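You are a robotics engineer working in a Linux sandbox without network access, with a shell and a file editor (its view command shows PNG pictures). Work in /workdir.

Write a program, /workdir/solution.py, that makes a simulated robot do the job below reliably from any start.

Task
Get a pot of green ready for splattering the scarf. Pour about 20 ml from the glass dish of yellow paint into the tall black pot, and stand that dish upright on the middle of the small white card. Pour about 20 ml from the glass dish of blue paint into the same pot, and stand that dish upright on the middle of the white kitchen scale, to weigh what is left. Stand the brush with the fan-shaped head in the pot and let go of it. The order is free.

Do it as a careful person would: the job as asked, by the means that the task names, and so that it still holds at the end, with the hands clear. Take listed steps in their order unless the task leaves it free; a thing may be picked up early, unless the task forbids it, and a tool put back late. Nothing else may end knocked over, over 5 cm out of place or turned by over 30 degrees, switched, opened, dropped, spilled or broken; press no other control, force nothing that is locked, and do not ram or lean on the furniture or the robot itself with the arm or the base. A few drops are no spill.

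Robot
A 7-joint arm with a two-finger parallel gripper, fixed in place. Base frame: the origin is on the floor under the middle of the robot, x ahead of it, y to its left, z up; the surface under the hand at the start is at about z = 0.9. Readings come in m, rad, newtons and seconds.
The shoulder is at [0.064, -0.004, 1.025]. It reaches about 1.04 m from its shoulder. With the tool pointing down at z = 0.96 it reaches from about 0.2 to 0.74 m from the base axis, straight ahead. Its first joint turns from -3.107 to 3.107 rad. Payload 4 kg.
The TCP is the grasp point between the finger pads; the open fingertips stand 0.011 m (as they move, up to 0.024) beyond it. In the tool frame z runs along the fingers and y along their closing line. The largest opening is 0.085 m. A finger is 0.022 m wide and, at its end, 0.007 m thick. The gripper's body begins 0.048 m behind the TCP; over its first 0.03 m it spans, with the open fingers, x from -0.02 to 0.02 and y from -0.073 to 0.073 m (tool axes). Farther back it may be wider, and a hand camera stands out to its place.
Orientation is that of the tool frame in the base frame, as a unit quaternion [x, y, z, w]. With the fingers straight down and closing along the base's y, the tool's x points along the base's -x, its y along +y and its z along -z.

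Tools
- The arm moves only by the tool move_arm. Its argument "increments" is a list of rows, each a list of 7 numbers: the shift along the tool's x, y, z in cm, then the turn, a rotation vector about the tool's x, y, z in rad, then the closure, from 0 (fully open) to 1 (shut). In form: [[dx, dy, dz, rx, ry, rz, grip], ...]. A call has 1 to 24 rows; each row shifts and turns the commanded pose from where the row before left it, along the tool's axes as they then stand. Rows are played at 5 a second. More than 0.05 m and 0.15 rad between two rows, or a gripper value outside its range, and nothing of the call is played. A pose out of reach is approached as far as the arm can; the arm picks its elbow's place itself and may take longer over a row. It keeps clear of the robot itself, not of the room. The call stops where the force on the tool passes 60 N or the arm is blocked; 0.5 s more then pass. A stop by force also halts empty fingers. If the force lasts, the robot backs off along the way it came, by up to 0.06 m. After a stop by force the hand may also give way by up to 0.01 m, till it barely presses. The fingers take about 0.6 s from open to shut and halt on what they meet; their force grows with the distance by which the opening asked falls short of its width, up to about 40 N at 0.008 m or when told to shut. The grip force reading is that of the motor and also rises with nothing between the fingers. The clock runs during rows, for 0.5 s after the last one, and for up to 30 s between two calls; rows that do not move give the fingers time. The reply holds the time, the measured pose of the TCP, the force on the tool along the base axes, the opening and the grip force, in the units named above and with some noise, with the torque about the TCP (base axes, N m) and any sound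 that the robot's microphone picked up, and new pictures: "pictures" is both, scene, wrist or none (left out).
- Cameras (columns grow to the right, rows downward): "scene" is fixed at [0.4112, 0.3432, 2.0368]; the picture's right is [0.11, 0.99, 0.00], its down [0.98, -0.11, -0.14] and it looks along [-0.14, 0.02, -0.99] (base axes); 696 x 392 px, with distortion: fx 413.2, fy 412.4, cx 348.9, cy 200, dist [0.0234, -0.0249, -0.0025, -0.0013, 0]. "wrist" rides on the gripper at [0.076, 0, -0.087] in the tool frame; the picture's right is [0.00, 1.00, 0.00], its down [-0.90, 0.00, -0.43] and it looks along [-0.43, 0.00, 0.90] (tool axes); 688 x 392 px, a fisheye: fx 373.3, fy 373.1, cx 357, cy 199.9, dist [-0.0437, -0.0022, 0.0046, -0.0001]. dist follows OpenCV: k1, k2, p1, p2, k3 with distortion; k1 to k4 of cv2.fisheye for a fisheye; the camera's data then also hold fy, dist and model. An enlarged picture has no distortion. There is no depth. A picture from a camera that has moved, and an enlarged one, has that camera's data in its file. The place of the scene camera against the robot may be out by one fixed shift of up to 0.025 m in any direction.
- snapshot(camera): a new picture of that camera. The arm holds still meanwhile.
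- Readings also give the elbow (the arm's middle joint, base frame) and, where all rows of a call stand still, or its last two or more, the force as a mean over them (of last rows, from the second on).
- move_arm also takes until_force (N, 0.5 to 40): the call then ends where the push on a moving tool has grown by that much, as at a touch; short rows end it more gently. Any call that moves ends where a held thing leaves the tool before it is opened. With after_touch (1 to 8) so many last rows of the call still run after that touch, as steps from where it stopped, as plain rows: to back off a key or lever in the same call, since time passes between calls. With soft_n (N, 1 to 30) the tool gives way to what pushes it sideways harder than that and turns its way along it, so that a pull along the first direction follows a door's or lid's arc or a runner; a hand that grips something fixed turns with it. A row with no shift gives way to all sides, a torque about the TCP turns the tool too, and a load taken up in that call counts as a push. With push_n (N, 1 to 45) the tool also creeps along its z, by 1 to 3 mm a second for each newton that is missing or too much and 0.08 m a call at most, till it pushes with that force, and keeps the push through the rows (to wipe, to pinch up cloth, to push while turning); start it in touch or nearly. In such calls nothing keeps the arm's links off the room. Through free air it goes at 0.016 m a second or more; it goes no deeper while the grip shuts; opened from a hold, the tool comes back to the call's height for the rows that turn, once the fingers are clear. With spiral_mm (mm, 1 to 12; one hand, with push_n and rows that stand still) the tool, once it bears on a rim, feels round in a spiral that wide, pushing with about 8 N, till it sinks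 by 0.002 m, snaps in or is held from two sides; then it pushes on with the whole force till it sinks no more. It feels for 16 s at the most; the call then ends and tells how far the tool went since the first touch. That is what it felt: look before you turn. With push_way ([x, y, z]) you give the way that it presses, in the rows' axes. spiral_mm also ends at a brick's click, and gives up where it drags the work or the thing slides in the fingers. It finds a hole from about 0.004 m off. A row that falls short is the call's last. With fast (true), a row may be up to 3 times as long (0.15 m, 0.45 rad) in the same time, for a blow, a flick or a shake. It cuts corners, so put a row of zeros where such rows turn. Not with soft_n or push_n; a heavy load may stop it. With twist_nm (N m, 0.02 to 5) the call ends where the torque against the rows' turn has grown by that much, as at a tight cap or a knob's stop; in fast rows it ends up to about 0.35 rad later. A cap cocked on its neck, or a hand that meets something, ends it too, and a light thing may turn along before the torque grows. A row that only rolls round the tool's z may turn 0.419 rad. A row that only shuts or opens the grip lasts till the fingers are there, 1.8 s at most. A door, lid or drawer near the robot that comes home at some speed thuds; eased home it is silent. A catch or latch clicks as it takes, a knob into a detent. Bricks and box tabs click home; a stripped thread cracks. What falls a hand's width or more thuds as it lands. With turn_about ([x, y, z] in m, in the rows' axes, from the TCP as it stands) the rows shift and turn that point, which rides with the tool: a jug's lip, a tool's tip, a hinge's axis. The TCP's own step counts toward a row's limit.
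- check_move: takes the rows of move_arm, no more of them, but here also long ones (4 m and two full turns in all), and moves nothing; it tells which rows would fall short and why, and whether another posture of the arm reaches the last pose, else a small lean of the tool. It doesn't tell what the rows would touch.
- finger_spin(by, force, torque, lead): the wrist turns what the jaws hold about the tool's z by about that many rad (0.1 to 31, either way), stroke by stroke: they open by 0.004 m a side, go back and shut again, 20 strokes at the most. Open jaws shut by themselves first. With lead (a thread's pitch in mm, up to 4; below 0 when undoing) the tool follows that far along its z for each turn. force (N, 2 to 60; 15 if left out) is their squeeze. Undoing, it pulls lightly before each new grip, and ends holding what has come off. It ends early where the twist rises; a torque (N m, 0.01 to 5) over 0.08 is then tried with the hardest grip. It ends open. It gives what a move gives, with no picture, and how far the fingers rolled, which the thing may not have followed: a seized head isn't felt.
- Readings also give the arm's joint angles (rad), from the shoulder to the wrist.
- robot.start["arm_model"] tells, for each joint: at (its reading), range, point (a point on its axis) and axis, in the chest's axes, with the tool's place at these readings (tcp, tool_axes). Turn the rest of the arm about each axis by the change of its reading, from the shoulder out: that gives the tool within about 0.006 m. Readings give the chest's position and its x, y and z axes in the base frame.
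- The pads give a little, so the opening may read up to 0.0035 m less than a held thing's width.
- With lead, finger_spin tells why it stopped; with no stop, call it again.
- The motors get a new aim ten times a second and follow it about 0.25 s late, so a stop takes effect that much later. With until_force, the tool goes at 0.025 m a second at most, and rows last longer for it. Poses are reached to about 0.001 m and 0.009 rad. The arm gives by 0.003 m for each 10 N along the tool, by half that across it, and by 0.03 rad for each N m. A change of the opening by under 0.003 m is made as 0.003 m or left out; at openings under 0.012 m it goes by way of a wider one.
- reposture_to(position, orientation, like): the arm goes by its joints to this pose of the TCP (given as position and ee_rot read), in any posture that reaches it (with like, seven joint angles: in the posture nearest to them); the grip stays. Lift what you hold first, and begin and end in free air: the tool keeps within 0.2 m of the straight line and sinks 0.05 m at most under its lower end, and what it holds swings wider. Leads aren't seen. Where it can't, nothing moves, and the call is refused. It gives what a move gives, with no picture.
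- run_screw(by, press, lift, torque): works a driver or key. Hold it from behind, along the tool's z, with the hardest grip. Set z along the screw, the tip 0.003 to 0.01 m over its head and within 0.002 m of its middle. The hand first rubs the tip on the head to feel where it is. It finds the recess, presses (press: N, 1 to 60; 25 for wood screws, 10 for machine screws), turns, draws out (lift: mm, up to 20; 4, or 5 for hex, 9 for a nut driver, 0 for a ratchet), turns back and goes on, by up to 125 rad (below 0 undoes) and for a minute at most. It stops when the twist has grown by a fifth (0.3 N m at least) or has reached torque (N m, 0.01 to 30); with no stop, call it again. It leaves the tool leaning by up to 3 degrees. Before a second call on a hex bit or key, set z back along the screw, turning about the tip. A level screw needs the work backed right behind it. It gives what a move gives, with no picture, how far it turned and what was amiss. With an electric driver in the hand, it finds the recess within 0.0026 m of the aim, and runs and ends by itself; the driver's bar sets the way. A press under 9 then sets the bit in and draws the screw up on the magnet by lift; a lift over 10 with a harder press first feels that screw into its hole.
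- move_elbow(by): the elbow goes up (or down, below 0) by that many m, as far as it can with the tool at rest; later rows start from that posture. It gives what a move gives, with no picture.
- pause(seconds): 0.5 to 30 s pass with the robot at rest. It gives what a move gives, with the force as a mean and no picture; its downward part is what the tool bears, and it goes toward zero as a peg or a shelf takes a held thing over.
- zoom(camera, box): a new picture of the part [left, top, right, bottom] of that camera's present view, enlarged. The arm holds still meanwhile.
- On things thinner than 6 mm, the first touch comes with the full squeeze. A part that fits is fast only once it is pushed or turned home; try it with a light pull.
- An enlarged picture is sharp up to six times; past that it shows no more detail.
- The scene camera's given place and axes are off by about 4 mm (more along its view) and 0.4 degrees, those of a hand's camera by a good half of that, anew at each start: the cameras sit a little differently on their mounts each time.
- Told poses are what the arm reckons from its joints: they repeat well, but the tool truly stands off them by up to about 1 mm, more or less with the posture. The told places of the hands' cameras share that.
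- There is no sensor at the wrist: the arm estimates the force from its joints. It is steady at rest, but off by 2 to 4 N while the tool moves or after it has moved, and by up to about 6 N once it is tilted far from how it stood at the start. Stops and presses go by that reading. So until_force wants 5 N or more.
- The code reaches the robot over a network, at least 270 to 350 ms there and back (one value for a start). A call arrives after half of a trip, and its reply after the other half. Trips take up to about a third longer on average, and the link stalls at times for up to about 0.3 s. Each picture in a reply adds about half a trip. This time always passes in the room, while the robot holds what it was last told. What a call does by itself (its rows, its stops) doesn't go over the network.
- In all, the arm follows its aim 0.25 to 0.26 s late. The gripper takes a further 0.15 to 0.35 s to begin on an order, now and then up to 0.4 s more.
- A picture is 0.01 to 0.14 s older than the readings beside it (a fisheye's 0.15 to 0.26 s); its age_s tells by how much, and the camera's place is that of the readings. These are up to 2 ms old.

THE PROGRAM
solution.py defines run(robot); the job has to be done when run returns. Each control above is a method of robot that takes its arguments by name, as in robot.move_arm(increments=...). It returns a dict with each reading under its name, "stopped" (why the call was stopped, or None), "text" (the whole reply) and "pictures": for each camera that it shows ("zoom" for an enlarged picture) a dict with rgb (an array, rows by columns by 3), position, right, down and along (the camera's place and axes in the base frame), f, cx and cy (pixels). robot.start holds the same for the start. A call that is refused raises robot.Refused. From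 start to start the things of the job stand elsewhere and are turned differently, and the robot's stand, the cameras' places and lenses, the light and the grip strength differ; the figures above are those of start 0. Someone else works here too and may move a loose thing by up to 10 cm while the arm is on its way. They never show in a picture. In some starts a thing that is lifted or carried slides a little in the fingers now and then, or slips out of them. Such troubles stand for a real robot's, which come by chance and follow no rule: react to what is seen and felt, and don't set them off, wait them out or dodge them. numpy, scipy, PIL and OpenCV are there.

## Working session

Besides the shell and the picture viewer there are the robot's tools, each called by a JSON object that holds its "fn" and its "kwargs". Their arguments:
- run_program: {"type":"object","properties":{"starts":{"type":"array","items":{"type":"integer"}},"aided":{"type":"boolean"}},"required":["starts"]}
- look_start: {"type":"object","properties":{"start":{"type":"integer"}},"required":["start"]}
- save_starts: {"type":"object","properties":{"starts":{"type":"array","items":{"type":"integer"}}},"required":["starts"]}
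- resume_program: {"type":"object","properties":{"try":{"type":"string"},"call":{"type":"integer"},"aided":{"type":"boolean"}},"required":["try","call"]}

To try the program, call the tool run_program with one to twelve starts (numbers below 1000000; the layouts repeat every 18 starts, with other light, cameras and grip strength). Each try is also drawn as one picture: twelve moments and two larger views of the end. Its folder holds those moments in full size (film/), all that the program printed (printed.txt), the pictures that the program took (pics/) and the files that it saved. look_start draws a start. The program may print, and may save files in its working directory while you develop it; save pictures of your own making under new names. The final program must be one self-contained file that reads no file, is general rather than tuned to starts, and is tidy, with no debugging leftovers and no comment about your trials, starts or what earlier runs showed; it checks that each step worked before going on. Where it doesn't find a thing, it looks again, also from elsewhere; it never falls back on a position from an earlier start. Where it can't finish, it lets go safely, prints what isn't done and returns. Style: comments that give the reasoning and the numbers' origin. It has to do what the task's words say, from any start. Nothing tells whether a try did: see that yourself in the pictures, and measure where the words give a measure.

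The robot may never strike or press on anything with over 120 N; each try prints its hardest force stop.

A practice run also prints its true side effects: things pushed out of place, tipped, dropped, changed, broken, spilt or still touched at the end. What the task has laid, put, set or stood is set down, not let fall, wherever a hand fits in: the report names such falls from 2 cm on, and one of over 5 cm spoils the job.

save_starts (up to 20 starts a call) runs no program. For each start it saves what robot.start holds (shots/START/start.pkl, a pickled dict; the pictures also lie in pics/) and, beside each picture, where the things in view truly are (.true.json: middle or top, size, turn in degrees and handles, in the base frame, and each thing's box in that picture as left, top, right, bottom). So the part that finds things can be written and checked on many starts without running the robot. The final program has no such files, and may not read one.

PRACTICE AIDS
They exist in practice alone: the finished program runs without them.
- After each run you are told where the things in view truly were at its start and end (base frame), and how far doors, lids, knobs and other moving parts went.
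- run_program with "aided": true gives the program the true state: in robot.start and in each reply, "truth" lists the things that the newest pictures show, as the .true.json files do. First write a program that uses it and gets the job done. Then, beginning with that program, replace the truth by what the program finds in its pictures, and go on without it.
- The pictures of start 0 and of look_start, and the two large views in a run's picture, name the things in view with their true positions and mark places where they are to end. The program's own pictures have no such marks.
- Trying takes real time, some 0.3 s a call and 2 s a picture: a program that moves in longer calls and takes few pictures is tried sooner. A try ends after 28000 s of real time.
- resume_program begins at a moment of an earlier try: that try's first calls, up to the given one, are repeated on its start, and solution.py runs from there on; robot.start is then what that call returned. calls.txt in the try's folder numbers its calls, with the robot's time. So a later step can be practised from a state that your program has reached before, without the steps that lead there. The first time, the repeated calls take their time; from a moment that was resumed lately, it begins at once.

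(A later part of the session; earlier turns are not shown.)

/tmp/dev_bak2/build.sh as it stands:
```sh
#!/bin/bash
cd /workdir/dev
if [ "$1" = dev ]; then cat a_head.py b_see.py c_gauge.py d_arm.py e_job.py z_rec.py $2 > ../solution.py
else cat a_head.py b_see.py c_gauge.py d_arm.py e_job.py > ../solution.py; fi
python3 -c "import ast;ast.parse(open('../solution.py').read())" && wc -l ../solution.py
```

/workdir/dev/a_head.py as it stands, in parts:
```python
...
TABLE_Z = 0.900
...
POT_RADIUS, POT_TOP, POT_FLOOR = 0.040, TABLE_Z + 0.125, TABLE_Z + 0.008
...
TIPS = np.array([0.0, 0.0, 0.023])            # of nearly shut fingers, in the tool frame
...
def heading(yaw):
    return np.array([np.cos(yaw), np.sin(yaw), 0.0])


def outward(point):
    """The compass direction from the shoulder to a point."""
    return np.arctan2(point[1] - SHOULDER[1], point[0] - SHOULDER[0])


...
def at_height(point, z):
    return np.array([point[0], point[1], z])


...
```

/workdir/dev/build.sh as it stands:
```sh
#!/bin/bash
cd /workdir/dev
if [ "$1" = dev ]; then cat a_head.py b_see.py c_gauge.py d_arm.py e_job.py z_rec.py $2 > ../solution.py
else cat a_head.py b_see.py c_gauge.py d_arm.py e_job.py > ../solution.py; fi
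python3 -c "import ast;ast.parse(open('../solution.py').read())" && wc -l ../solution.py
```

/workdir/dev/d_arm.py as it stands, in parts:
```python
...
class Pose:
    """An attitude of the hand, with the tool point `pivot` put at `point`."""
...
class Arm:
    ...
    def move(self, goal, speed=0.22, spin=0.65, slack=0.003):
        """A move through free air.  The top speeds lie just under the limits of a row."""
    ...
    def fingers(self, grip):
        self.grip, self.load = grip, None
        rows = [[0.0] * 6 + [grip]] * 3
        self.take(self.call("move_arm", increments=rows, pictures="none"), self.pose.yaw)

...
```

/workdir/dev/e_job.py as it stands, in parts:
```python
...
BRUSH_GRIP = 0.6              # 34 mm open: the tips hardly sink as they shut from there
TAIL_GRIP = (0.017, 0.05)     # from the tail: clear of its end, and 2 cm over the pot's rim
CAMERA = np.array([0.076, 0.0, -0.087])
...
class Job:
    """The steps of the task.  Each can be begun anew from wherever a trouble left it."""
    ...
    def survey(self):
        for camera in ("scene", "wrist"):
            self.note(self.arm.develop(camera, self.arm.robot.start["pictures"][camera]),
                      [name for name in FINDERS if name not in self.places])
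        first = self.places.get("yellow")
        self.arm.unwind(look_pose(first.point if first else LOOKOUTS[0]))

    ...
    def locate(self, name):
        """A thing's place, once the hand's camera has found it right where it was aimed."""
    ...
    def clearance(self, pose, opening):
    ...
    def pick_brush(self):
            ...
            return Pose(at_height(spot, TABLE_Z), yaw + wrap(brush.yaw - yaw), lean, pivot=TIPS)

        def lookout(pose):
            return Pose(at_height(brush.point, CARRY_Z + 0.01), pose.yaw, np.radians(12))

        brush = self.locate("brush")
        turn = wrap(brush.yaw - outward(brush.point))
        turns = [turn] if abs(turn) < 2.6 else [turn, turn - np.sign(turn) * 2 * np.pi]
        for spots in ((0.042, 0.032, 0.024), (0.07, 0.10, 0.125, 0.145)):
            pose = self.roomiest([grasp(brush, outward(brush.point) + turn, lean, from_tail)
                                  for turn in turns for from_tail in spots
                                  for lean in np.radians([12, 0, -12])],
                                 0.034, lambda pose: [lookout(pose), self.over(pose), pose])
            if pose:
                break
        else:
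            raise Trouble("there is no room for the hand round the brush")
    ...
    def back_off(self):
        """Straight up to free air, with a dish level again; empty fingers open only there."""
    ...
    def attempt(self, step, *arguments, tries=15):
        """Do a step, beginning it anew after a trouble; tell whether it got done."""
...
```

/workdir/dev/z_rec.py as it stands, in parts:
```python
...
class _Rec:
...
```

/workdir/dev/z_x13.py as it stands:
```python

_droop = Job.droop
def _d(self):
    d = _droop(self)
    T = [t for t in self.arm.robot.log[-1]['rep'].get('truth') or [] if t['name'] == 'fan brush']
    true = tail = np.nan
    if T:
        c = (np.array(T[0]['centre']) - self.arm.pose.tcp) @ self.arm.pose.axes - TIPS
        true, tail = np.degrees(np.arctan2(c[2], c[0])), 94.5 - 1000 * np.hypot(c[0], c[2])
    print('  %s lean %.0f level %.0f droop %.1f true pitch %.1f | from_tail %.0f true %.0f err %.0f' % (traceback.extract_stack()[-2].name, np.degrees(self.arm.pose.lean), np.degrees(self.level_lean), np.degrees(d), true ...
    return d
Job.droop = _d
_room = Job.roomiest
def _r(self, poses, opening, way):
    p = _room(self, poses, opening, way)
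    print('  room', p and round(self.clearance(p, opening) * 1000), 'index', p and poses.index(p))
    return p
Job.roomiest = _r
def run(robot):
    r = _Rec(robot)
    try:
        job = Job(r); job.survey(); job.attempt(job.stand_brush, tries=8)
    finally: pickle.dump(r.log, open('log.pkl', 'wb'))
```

{"fn": "run_program", "kwargs": {"starts": [529,532,502,398,438,323,338,326,309,305,352,308], "aided": true}}

```text
start 529: the program ran to its end; ended at 103 s after 45 calls; force stops 0; side effects: none; picture: runs/054_start529/film.png
truly, at the start (base frame, m): yellow paint dish middle [0.536, 0.249, 0.918], turned 124.0 degrees; brush pot middle [0.375, 0.34, 0.962], turned -165.0 degrees; blank gift card middle [0.635, -0.062, 0.9], turned 68.0 degrees; blue paint dish middle [0.302, 0.452, 0.918], turned -123.0 degrees; kitchen scale pan top [0.161, 0.543, 0.918], turned -45.0 degrees; fan brush middle [0.277, 0.254, 0.904], turned -38.0 degrees
truly, at the end (base frame, m): yellow paint dish middle [0.536, 0.249, 0.918], turned 124.0 degrees; brush pot middle [0.375, 0.34, 0.962], turned -165.0 degrees; blank gift card middle [0.635, -0.062, 0.9], turned 68.0 degrees; blue paint dish middle [0.302, 0.452, 0.918], turned -123.0 degrees; kitchen scale pan top [0.161, 0.543, 0.918], turned -45.0 degrees; fan brush middle [0.366, 0.356, 0.995], turned -73.0 degrees; kitchen scale tare button middle [0.126, 0.431, 0.919], slid to -0.0 (shut 0.0, open 0.002); kitchen scale middle [0.148, 0.53, 0.909], turned -45.0 degrees
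truly, parts that move: kitchen scale tare button slides from 0 (shut) to 2 (open) mm: -0 at the start, -0 to -0 on the way, -0 at the end
  room 74 index 0
  pick_brush lean 12 level 12 droop 2.1 true pitch 12.3 | from_tail 42 true 35 err 0
  check_brush lean 20 level 12 droop -1.0 true pitch 12.6 | from_tail 41 true 36 err -1
  put_brush_in lean -66 level 12 droop 1.0 true pitch 11.8 | from_tail 41 true 35 err -1
  put_brush_in lean -66 level 12 droop 0.0 true pitch 12.6 | from_tail 41 true 30 err -1
The brush stands in the pot.

start 532: the program ran to its end; ended at 101 s after 45 calls; force stops 0; side effects: none; picture: runs/054_start532/film.png
truly, at the start (base frame, m): yellow paint dish middle [0.472, 0.249, 0.918], turned -154.0 degrees; brush pot middle [0.36, 0.338, 0.962], turned 142.0 degrees; blank gift card middle [0.501, 0.103, 0.9], turned -151.0 degrees; blue paint dish middle [0.206, 0.429, 0.918], turned -121.0 degrees; kitchen scale pan top [0.09, 0.543, 0.918], turned -45.0 degrees; fan brush middle [0.313, 0.227, 0.904], turned -36.0 degrees; kitchen scale tare button middle [0.056, 0.431, 0.919], slid to -0.0 (shut 0.0, open 0.002); kitchen scale middle [0.078, 0.53, 0.909], turned -45.0 degrees
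truly, at the end (base frame, m): yellow paint dish middle [0.472, 0.249, 0.918], turned -154.0 degrees; brush pot middle [0.36, 0.338, 0.962], turned 142.0 degrees; blank gift card middle [0.501, 0.103, 0.9], turned -151.0 degrees; blue paint dish middle [0.206, 0.429, 0.918], turned -121.0 degrees; kitchen scale pan top [0.09, 0.543, 0.918], turned -45.0 degrees; fan brush middle [0.354, 0.356, 0.995], turned -71.0 degrees; kitchen scale tare button middle [0.056, 0.431, 0.919], slid to -0.0 (shut 0.0, open 0.002); kitchen scale middle [0.078, 0.53, 0.909], turned -45.0 degrees
truly, parts that move: kitchen scale tare button slides from 0 (shut) to 2 (open) mm: -0 at the start, -0 to -0 on the way, -0 at the end
  room 25 index 3
  pick_brush lean 12 level 12 droop 3.0 true pitch 12.6 | from_tail 32 true 30 err 0
  check_brush lean 20 level 12 droop -1.0 true pitch 12.4 | from_tail 31 true 30 err -1
  put_brush_in lean -66 level 12 droop 1.0 true pitch 12.6 | from_tail 31 true 31 err -1
  put_brush_in lean -66 level 12 droop 0.0 true pitch 12.7 | from_tail 31 true 31 err -1
The brush stands in the pot.

start 502: the program ran to its end; ended at 103 s after 46 calls; force stops 0; side effects: none; picture: runs/054_start502/film.png
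truly, at the start (base frame, m): yellow paint dish middle [0.543, 0.309, 0.918], turned 15.0 degrees; brush pot middle [0.421, 0.445, 0.962], turned -53.0 degrees; blank gift card middle [0.586, 0.09, 0.9], turned -2.0 degrees; blue paint dish middle [0.346, 0.54, 0.918], turned 148.0 degrees; kitchen scale pan top [0.161, 0.614, 0.918], turned -45.0 degrees; fan brush middle [0.294, 0.369, 0.904], turned -61.0 degrees; kitchen scale tare button middle [0.126, 0.501, 0.919], slid to -0.0 (shut 0.0, open 0.002); kitchen scale middle [0.148, 0.601, 0.909], turned -45.0 degrees
truly, at the end (base frame, m): yellow paint dish middle [0.543, 0.309, 0.918], turned 15.0 degrees; brush pot middle [0.421, 0.445, 0.962], turned -53.0 degrees; blank gift card middle [0.586, 0.09, 0.9], turned -2.0 degrees; blue paint dish middle [0.346, 0.54, 0.918], turned 148.0 degrees; kitchen scale pan top [0.161, 0.614, 0.918], turned -45.0 degrees; fan brush middle [0.415, 0.462, 0.994], turned -69.0 degrees; kitchen scale tare button middle [0.126, 0.501, 0.919], slid to -0.0 (shut 0.0, open 0.002); kitchen scale middle [0.148, 0.601, 0.909], turned -45.0 degrees
truly, parts that move: kitchen scale tare button slides from 0 (shut) to 2 (open) mm: -0 at the start, -0 to -0 on the way, -0 at the end
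  room 28 index 0
  pick_brush lean 12 level 12 droop 1.6 true pitch 12.7 | from_tail 42 true 41 err 0
  check_brush lean 20 level 12 droop 0.0 true pitch 12.6 | from_tail 41 true 41 err 0
  put_brush_in lean -66 level 12 droop -1.0 true pitch 13.0 | from_tail 41 true 41 err 0
  put_brush_in lean -66 level 12 droop 1.0 true pitch 12.8 | from_tail 41 true 40 err 0
The brush stands in the pot.

start 398: the program ran to its end; ended at 107 s after 47 calls; force stops 0; side effects: none; picture: runs/054_start398/film.png
truly, at the start (base frame, m): yellow paint dish middle [0.472, 0.321, 0.918], turned -87.0 degrees; brush pot middle [0.365, 0.386, 0.962], turned 132.0 degrees; blank gift card middle [0.487, 0.067, 0.9], turned -63.0 degrees; blue paint dish middle [0.3, 0.503, 0.918], turned 158.0 degrees; kitchen scale pan top [0.126, 0.578, 0.918], turned -45.0 degrees; fan brush middle [0.299, 0.274, 0.904], turned -65.0 degrees
truly, at the end (base frame, m): yellow paint dish middle [0.472, 0.321, 0.918], turned -87.0 degrees; brush pot middle [0.365, 0.386, 0.962], turned 132.0 degrees; blank gift card middle [0.487, 0.067, 0.9], turned -63.0 degrees; blue paint dish middle [0.3, 0.503, 0.918], turned 158.0 degrees; kitchen scale pan top [0.126, 0.578, 0.918], turned -45.0 degrees; fan brush middle [0.357, 0.403, 0.995], turned -71.0 degrees; kitchen scale tare button middle [0.091, 0.466, 0.919], slid to -0.0 (shut 0.0, open 0.002); kitchen scale middle [0.113, 0.566, 0.909], turned -45.0 degrees
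truly, parts that move: kitchen scale tare button slides from 0 (shut) to 2 (open) mm: -0 at the start, -0 to -0 on the way, -0 at the end
  room 15 index 2
  pick_brush lean -12 level -12 droop -1.1 true pitch -11.9 | from_tail 42 true 36 err 0
  check_brush lean 20 level -12 droop 0.0 true pitch -10.6 | from_tail 38 true 32 err 4
  put_brush_in lean -90 level -12 droop -12.0 true pitch -11.3 | from_tail 38 true 32 err 4
  put_brush_in lean -90 level -12 droop -7.0 true pitch -11.8 | from_tail 38 true 32 err 4
The brush stands in the pot.

start 438: the program ran to its end; ended at 104 s after 46 calls; force stops 0; side effects: none; picture: runs/054_start438/film.png
truly, at the start (base frame, m): yellow paint dish middle [0.451, -0.135, 0.918], turned -173.0 degrees; brush pot middle [0.449, 0.061, 0.962], turned 100.0 degrees; blank gift card middle [0.483, -0.428, 0.9], turned 72.0 degrees; blue paint dish middle [0.485, 0.212, 0.918], turned -44.0 degrees; kitchen scale pan top [0.448, 0.37, 0.918], turned -90.0 degrees; fan brush middle [0.336, -0.076, 0.904], turned 94.0 degrees
truly, at the end (base frame, m): yellow paint dish middle [0.451, -0.135, 0.918], turned -173.0 degrees; brush pot middle [0.449, 0.061, 0.962], turned 100.0 degrees; blank gift card middle [0.483, -0.428, 0.9], turned 72.0 degrees; blue paint dish middle [0.485, 0.212, 0.918], turned -44.0 degrees; kitchen scale pan top [0.448, 0.37, 0.918], turned -90.0 degrees; fan brush middle [0.454, 0.078, 0.994], turned -106.0 degrees; kitchen scale tare button middle [0.344, 0.315, 0.919], slid to -0.0 (shut 0.0, open 0.002); kitchen scale middle [0.43, 0.37, 0.909], turned -90.0 degrees
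truly, parts that move: kitchen scale tare button slides from 0 (shut) to 2 (open) mm: -0 at the start, -0 to -0 on the way, -0 at the end
  room 18 index 2
  pick_brush lean -12 level -12 droop 3.1 true pitch -11.4 | from_tail 42 true 41 err 0
  check_brush lean 20 level -12 droop -1.0 true pitch -11.5 | from_tail 41 true 40 err -0
  put_brush_in lean -90 level -12 droop 8.0 true pitch -10.7 | from_tail 41 true 34 err -0
  put_brush_in lean -90 level -12 droop 7.0 true pitch -10.7 | from_tail 41 true 34 err -0
The brush stands in the pot.

start 323: the program ran to its end; ended at 102 s after 47 calls; force stops 0; side effects: none; picture: runs/054_start323/film.png
truly, at the start (base frame, m): yellow paint dish middle [0.511, 0.288, 0.918], turned 52.0 degrees; brush pot middle [0.4, 0.413, 0.962], turned -61.0 degrees; blank gift card middle [0.597, 0.097, 0.9], turned -126.0 degrees; blue paint dish middle [0.294, 0.535, 0.918], turned -170.0 degrees; kitchen scale pan top [0.126, 0.578, 0.918], turned -45.0 degrees; fan brush middle [0.268, 0.308, 0.904], turned -74.0 degrees; kitchen scale tare button middle [0.091, 0.466, 0.919], slid to -0.0 (shut 0.0, open 0.002); kitchen scale middle [0.113, 0.566, 0.909], turned -45.0 degrees
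truly, at the end (base frame, m): yellow paint dish middle [0.511, 0.288, 0.918], turned 52.0 degrees; brush pot middle [0.4, 0.413, 0.962], turned -61.0 degrees; blank gift card middle [0.597, 0.097, 0.9], turned -126.0 degrees; blue paint dish middle [0.294, 0.535, 0.918], turned -170.0 degrees; kitchen scale pan top [0.126, 0.578, 0.918], turned -45.0 degrees; fan brush middle [0.394, 0.432, 0.996], turned -70.0 degrees; kitchen scale tare button middle [0.091, 0.466, 0.919], slid to -0.0 (shut 0.0, open 0.002); kitchen scale middle [0.113, 0.566, 0.909], turned -45.0 degrees
truly, parts that move: kitchen scale tare button slides from 0 (shut) to 2 (open) mm: -0 at the start, -0 to -0 on the way, -0 at the end
  room 36 index 0
  pick_brush lean 12 level 12 droop 1.2 true pitch 12.3 | from_tail 42 true 39 err 0
  check_brush lean 20 level 12 droop 0.0 true pitch 11.6 | from_tail 40 true 38 err 0
  put_brush_in lean -66 level 12 droop -1.0 true pitch 14.2 | from_tail 40 true 27 err 0
  put_brush_in lean -66 level 12 droop 1.0 true pitch 14.2 | from_tail 40 true 28 err 0
The brush stands in the pot.

start 338: the program ran to its end; ended at 103 s after 46 calls; force stops 0; side effects: none; picture: runs/054_start338/film.png
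truly, at the start (base frame, m): yellow paint dish middle [0.554, 0.316, 0.918], turned 179.0 degrees; brush pot middle [0.471, 0.41, 0.962], turned -14.0 degrees; blank gift card middle [0.661, 0.205, 0.9], turned 157.0 degrees; blue paint dish middle [0.288, 0.483, 0.918], turned 53.0 degrees; kitchen scale pan top [0.161, 0.614, 0.918], turned -45.0 degrees; fan brush middle [0.478, 0.141, 0.904], turned 163.0 degrees; kitchen scale tare button middle [0.126, 0.501, 0.919], slid to -0.0 (shut 0.0, open 0.002)
truly, at the end (base frame, m): yellow paint dish middle [0.554, 0.316, 0.918], turned 179.0 degrees; brush pot middle [0.471, 0.41, 0.962], turned -14.0 degrees; blank gift card middle [0.661, 0.205, 0.9], turned 157.0 degrees; blue paint dish middle [0.288, 0.483, 0.918], turned 53.0 degrees; kitchen scale pan top [0.161, 0.614, 0.918], turned -45.0 degrees; fan brush middle [0.466, 0.427, 0.995], turned -74.0 degrees; kitchen scale tare button middle [0.126, 0.501, 0.919], slid to -0.0 (shut 0.0, open 0.002); kitchen scale middle [0.148, 0.601, 0.909], turned -45.0 degrees
truly, parts that move: kitchen scale tare button slides from 0 (shut) to 2 (open) mm: -0 at the start, -0 to -0 on the way, -0 at the end
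  room 103 index 0
  pick_brush lean 12 level 12 droop -2.0 true pitch 12.2 | from_tail 42 true 41 err 0
  check_brush lean 20 level 12 droop 2.0 true pitch 12.5 | from_tail 42 true 41 err 3
  put_brush_in lean -66 level 12 droop 1.0 true pitch 11.6 | from_tail 42 true 41 err 3
  put_brush_in lean -66 level 12 droop 2.0 true pitch 11.6 | from_tail 42 true 41 err 3
The brush stands in the pot.

start 326: the program ran to its end; ended at 138 s after 63 calls; force stops 0; side effects: none; picture: runs/054_start326/film.png
truly, at the start (base frame, m): yellow paint dish middle [0.472, 0.32, 0.918], turned -87.0 degrees; brush pot middle [0.365, 0.386, 0.962], turned 132.0 degrees; blank gift card middle [0.487, 0.067, 0.9], turned -63.0 degrees; blue paint dish middle [0.301, 0.503, 0.918], turned 158.0 degrees; kitchen scale pan top [0.126, 0.578, 0.918], turned -45.0 degrees; fan brush middle [0.3, 0.274, 0.904], turned -65.0 degrees; kitchen scale tare button middle [0.091, 0.466, 0.919], slid to -0.0 (shut 0.0, open 0.002)
truly, at the end (base frame, m): yellow paint dish middle [0.472, 0.32, 0.918], turned -87.0 degrees; brush pot middle [0.365, 0.386, 0.962], turned 132.0 degrees; blank gift card middle [0.487, 0.067, 0.9], turned -63.0 degrees; blue paint dish middle [0.301, 0.503, 0.918], turned 158.0 degrees; kitchen scale pan top [0.126, 0.578, 0.918], turned -45.0 degrees; fan brush middle [0.359, 0.405, 0.995], turned -73.0 degrees; kitchen scale tare button middle [0.091, 0.466, 0.919], slid to -0.0 (shut 0.0, open 0.002); kitchen scale middle [0.113, 0.566, 0.909], turned -45.0 degrees
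truly, parts that move: kitchen scale tare button slides from 0 (shut) to 2 (open) mm: -0 at the start, -0 to -0 on the way, -0 at the end
  room 14 index 2
Trouble: brush seems to have been moved.
  room 39 index 2
  pick_brush lean -12 level -12 droop -0.6 true pitch -12.2 | from_tail 42 true 38 err 0
  check_brush lean 20 level -12 droop 0.0 true pitch -11.9 | from_tail 40 true 38 err 3
  put_brush_in lean -91 level -12 droop -7.0 true pitch -11.5 | from_tail 40 true 33 err 3
  put_brush_in lean -90 level -12 droop -6.0 true pitch -11.0 | from_tail 40 true 33 err 3
The brush stands in the pot.

start 309: the program ran to its end; ended at 98 s after 44 calls; force stops 0; side effects: none; picture: runs/054_start309/film.png
truly, at the start (base frame, m): yellow paint dish middle [0.468, 0.296, 0.918], turned 55.0 degrees; brush pot middle [0.382, 0.413, 0.962], turned -163.0 degrees; blank gift card middle [0.588, 0.062, 0.9], turned -173.0 degrees; blue paint dish middle [0.237, 0.532, 0.918], turned 152.0 degrees; kitchen scale pan top [0.091, 0.614, 0.918], turned -45.0 degrees; fan brush middle [0.371, 0.23, 0.904], turned 138.0 degrees; kitchen scale tare button middle [0.056, 0.501, 0.919], slid to -0.0 (shut 0.0, open 0.002); kitchen scale middle [0.078, 0.601, 0.909], turned -45.0 degrees
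truly, at the end (base frame, m): yellow paint dish middle [0.468, 0.296, 0.918], turned 55.0 degrees; brush pot middle [0.382, 0.413, 0.962], turned -163.0 degrees; blank gift card middle [0.588, 0.062, 0.9], turned -173.0 degrees; blue paint dish middle [0.237, 0.532, 0.918], turned 152.0 degrees; kitchen scale pan top [0.091, 0.614, 0.918], turned -45.0 degrees; fan brush middle [0.376, 0.429, 0.994], turned -68.0 degrees; kitchen scale tare button middle [0.056, 0.501, 0.919], slid to -0.0 (shut 0.0, open 0.002); kitchen scale middle [0.078, 0.601, 0.909], turned -45.0 degrees
truly, parts that move: kitchen scale tare button slides from 0 (shut) to 2 (open) mm: -0 at the start, -0 to -0 on the way, -0 at the end
  room 24 index 3
  pick_brush lean 12 level 12 droop -1.9 true pitch 12.3 | from_tail 32 true 26 err 0
  check_brush lean 20 level 12 droop 0.0 true pitch 11.6 | from_tail 31 true 26 err 1
  put_brush_in lean -67 level 12 droop -1.0 true pitch 12.7 | from_tail 31 true 27 err 1
  put_brush_in lean -66 level 12 droop 0.0 true pitch 12.7 | from_tail 31 true 26 err 1
The brush stands in the pot.

start 305: the program ran to its end; ended at 106 s after 49 calls; force stops 0; side effects: none; picture: runs/054_start305/film.png
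truly, at the start (base frame, m): yellow paint dish middle [0.511, 0.288, 0.918], turned 52.0 degrees; brush pot middle [0.4, 0.413, 0.962], turned -61.0 degrees; blank gift card middle [0.598, 0.097, 0.9], turned -126.0 degrees; blue paint dish middle [0.294, 0.535, 0.918], turned -170.0 degrees; kitchen scale pan top [0.126, 0.578, 0.918], turned -45.0 degrees; fan brush middle [0.268, 0.308, 0.904], turned -74.0 degrees; kitchen scale tare button middle [0.091, 0.466, 0.919], slid to -0.0 (shut 0.0, open 0.002)
truly, at the end (base frame, m): yellow paint dish middle [0.511, 0.288, 0.918], turned 52.0 degrees; brush pot middle [0.4, 0.413, 0.962], turned -61.0 degrees; blank gift card middle [0.598, 0.097, 0.9], turned -126.0 degrees; blue paint dish middle [0.294, 0.535, 0.918], turned -170.0 degrees; kitchen scale pan top [0.126, 0.578, 0.918], turned -45.0 degrees; fan brush middle [0.393, 0.431, 0.995], turned -70.0 degrees; kitchen scale tare button middle [0.091, 0.466, 0.919], slid to -0.0 (shut 0.0, open 0.002); kitchen scale middle [0.113, 0.566, 0.909], turned -45.0 degrees
truly, parts that move: kitchen scale tare button slides from 0 (shut) to 2 (open) mm: -0 at the start, -0 to -0 on the way, -0 at the end
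  room 40 index 0
  pick_brush lean 12 level 12 droop 1.1 true pitch 12.1 | from_tail 42 true 41 err 0
  check_brush lean 20 level 12 droop 1.0 true pitch 11.9 | from_tail 42 true 41 err 0
  put_brush_in lean -66 level 12 droop 0.0 true pitch 13.0 | from_tail 42 true 37 err 0
  put_brush_in lean -66 level 12 droop 1.0 true pitch 13.6 | from_tail 42 true 34 err 0
The brush stands in the pot.

start 352: the program ran to its end; ended at 99 s after 45 calls; force stops 0; side effects: none; picture: runs/054_start352/film.png
truly, at the start (base frame, m): yellow paint dish middle [0.472, 0.249, 0.918], turned -154.0 degrees; brush pot middle [0.361, 0.338, 0.962], turned 142.0 degrees; blank gift card middle [0.501, 0.103, 0.9], turned -151.0 degrees; blue paint dish middle [0.206, 0.429, 0.918], turned -122.0 degrees; kitchen scale pan top [0.091, 0.543, 0.918], turned -45.0 degrees; fan brush middle [0.313, 0.227, 0.904], turned -36.0 degrees
truly, at the end (base frame, m): yellow paint dish middle [0.472, 0.249, 0.918], turned -154.0 degrees; brush pot middle [0.361, 0.338, 0.962], turned 142.0 degrees; blank gift card middle [0.501, 0.103, 0.9], turned -151.0 degrees; blue paint dish middle [0.206, 0.429, 0.918], turned -122.0 degrees; kitchen scale pan top [0.091, 0.543, 0.918], turned -45.0 degrees; fan brush middle [0.355, 0.355, 0.994], turned -72.0 degrees; kitchen scale tare button middle [0.056, 0.431, 0.919], slid to -0.0 (shut 0.0, open 0.002); kitchen scale middle [0.078, 0.53, 0.909], turned -45.0 degrees
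truly, parts that move: kitchen scale tare button slides from 0 (shut) to 2 (open) mm: -0 at the start, -0 to -0 on the way, -0 at the end
  room 24 index 6
  pick_brush lean 12 level 12 droop -1.8 true pitch 12.4 | from_tail 24 true 18 err 0
  check_brush lean 20 level 12 droop 0.0 true pitch 12.9 | from_tail 24 true 19 err 1
  put_brush_in lean -66 level 12 droop -1.0 true pitch 12.4 | from_tail 24 true 19 err 1
  put_brush_in lean -66 level 12 droop 0.0 true pitch 12.1 | from_tail 24 true 19 err 1
The brush stands in the pot.

start 308: the program ran to its end; ended at 141 s after 66 calls; force stops 0; side effects: none; picture: runs/054_start308/film.png
truly, at the start (base frame, m): yellow paint dish middle [0.472, 0.321, 0.918], turned -87.0 degrees; brush pot middle [0.365, 0.386, 0.962], turned 132.0 degrees; blank gift card middle [0.487, 0.067, 0.9], turned -63.0 degrees; blue paint dish middle [0.3, 0.503, 0.918], turned 158.0 degrees; kitchen scale pan top [0.126, 0.578, 0.918], turned -45.0 degrees; fan brush middle [0.299, 0.274, 0.904], turned -65.0 degrees; kitchen scale tare button middle [0.091, 0.466, 0.919], slid to -0.0 (shut 0.0, open 0.002)
truly, at the end (base frame, m): yellow paint dish middle [0.472, 0.321, 0.918], turned -87.0 degrees; brush pot middle [0.365, 0.386, 0.962], turned 132.0 degrees; blank gift card middle [0.487, 0.067, 0.9], turned -63.0 degrees; blue paint dish middle [0.3, 0.503, 0.918], turned 158.0 degrees; kitchen scale pan top [0.126, 0.578, 0.918], turned -45.0 degrees; fan brush middle [0.358, 0.406, 0.997], turned -75.0 degrees; kitchen scale tare button middle [0.091, 0.466, 0.919], slid to -0.0 (shut 0.0, open 0.002); kitchen scale middle [0.113, 0.566, 0.909], turned -45.0 degrees
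truly, parts that move: kitchen scale tare button slides from 0 (shut) to 2 (open) mm: -0 at the start, -0 to -0 on the way, -0 at the end
  room 18 index 2
Trouble: brush seems to have been moved.
  room 27 index 1
  pick_brush lean -0 level -0 droop -5.7 true pitch -3.2 | from_tail 42 true 36 err 0
  check_brush lean 20 level -0 droop 1.0 true pitch -1.5 | from_tail 41 true 32 err 6
  put_brush_in lean -78 level -0 droop -15.0 true pitch 1.3 | from_tail 41 true 26 err 6
  put_brush_in lean -78 level -0 droop -1.0 true pitch 0.9 | from_tail 41 true 26 err 6
The brush stands in the pot.
```

```bash
cd /workdir; sed -i 's/for spots in ((0.042, 0.032, 0.024), /for spots in ((0.042, 0.032), /; s/^TAIL_GRIP = (0.017, 0.05)     #/TAIL_GRIP = (0.02, 0.05)      #/' dev/e_job.py
cat > dev/z_x14.py <<'E'

exec(open('/dev/null').read())
def run(robot):
    r = _Rec(robot)
    try:
        job = Job(r); job.survey(); job.attempt(job.pick_brush, tries=4)
        pot = job.locate('pot')
        rng = np.random.default_rng(int(abs(robot.start['position'][0] * 1e4)))
        side = rng.choice([-1, 1]); yaw = outward(pot.point) + side * np.pi / 2 + rng.uniform(-0.3, 0.3)
        s, gap = rng.uniform(0.01, 0.10), rng.uniform(0.008, 0.018)
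        spot = pot.point + (POT_RADIUS + gap) * heading(yaw + side * np.pi / 2) + (job.from_tail - s) * heading(yaw)
        job.arm.move(Pose(at_height(spot, POT_TOP + 0.04), yaw, job.level_lean, pivot=TIPS))
        low = next(p for p in (Pose(at_height(spot, z), yaw, job.level_lean, pivot=TIPS) for z in np.arange(TABLE_Z + 0.02, 1.1, 0.005)) if job.clearance(p, 0.02) > 0.004)
        job.arm.move(low, speed=0.1); job.arm.fingers(0.8)
        print('  let go at z %.3f, abreast at %.0f, gap %.0f' % (low.point[2], s * 1000, gap * 1000))
        job.back_off()
        job.attempt(job.stand_brush, tries=8)
    finally: pickle.dump(r.log, open('log.pkl', 'wb'))
E
sed -i '/exec(open/d' dev/z_x14.py; (sed '/^def run/,$d' dev/z_x13.py; cat dev/z_x14.py) > /tmp/x && mv /tmp/x dev/z_x14.py; dev/build.sh dev z_x14.py
```

```text
1367 ../solution.py
```

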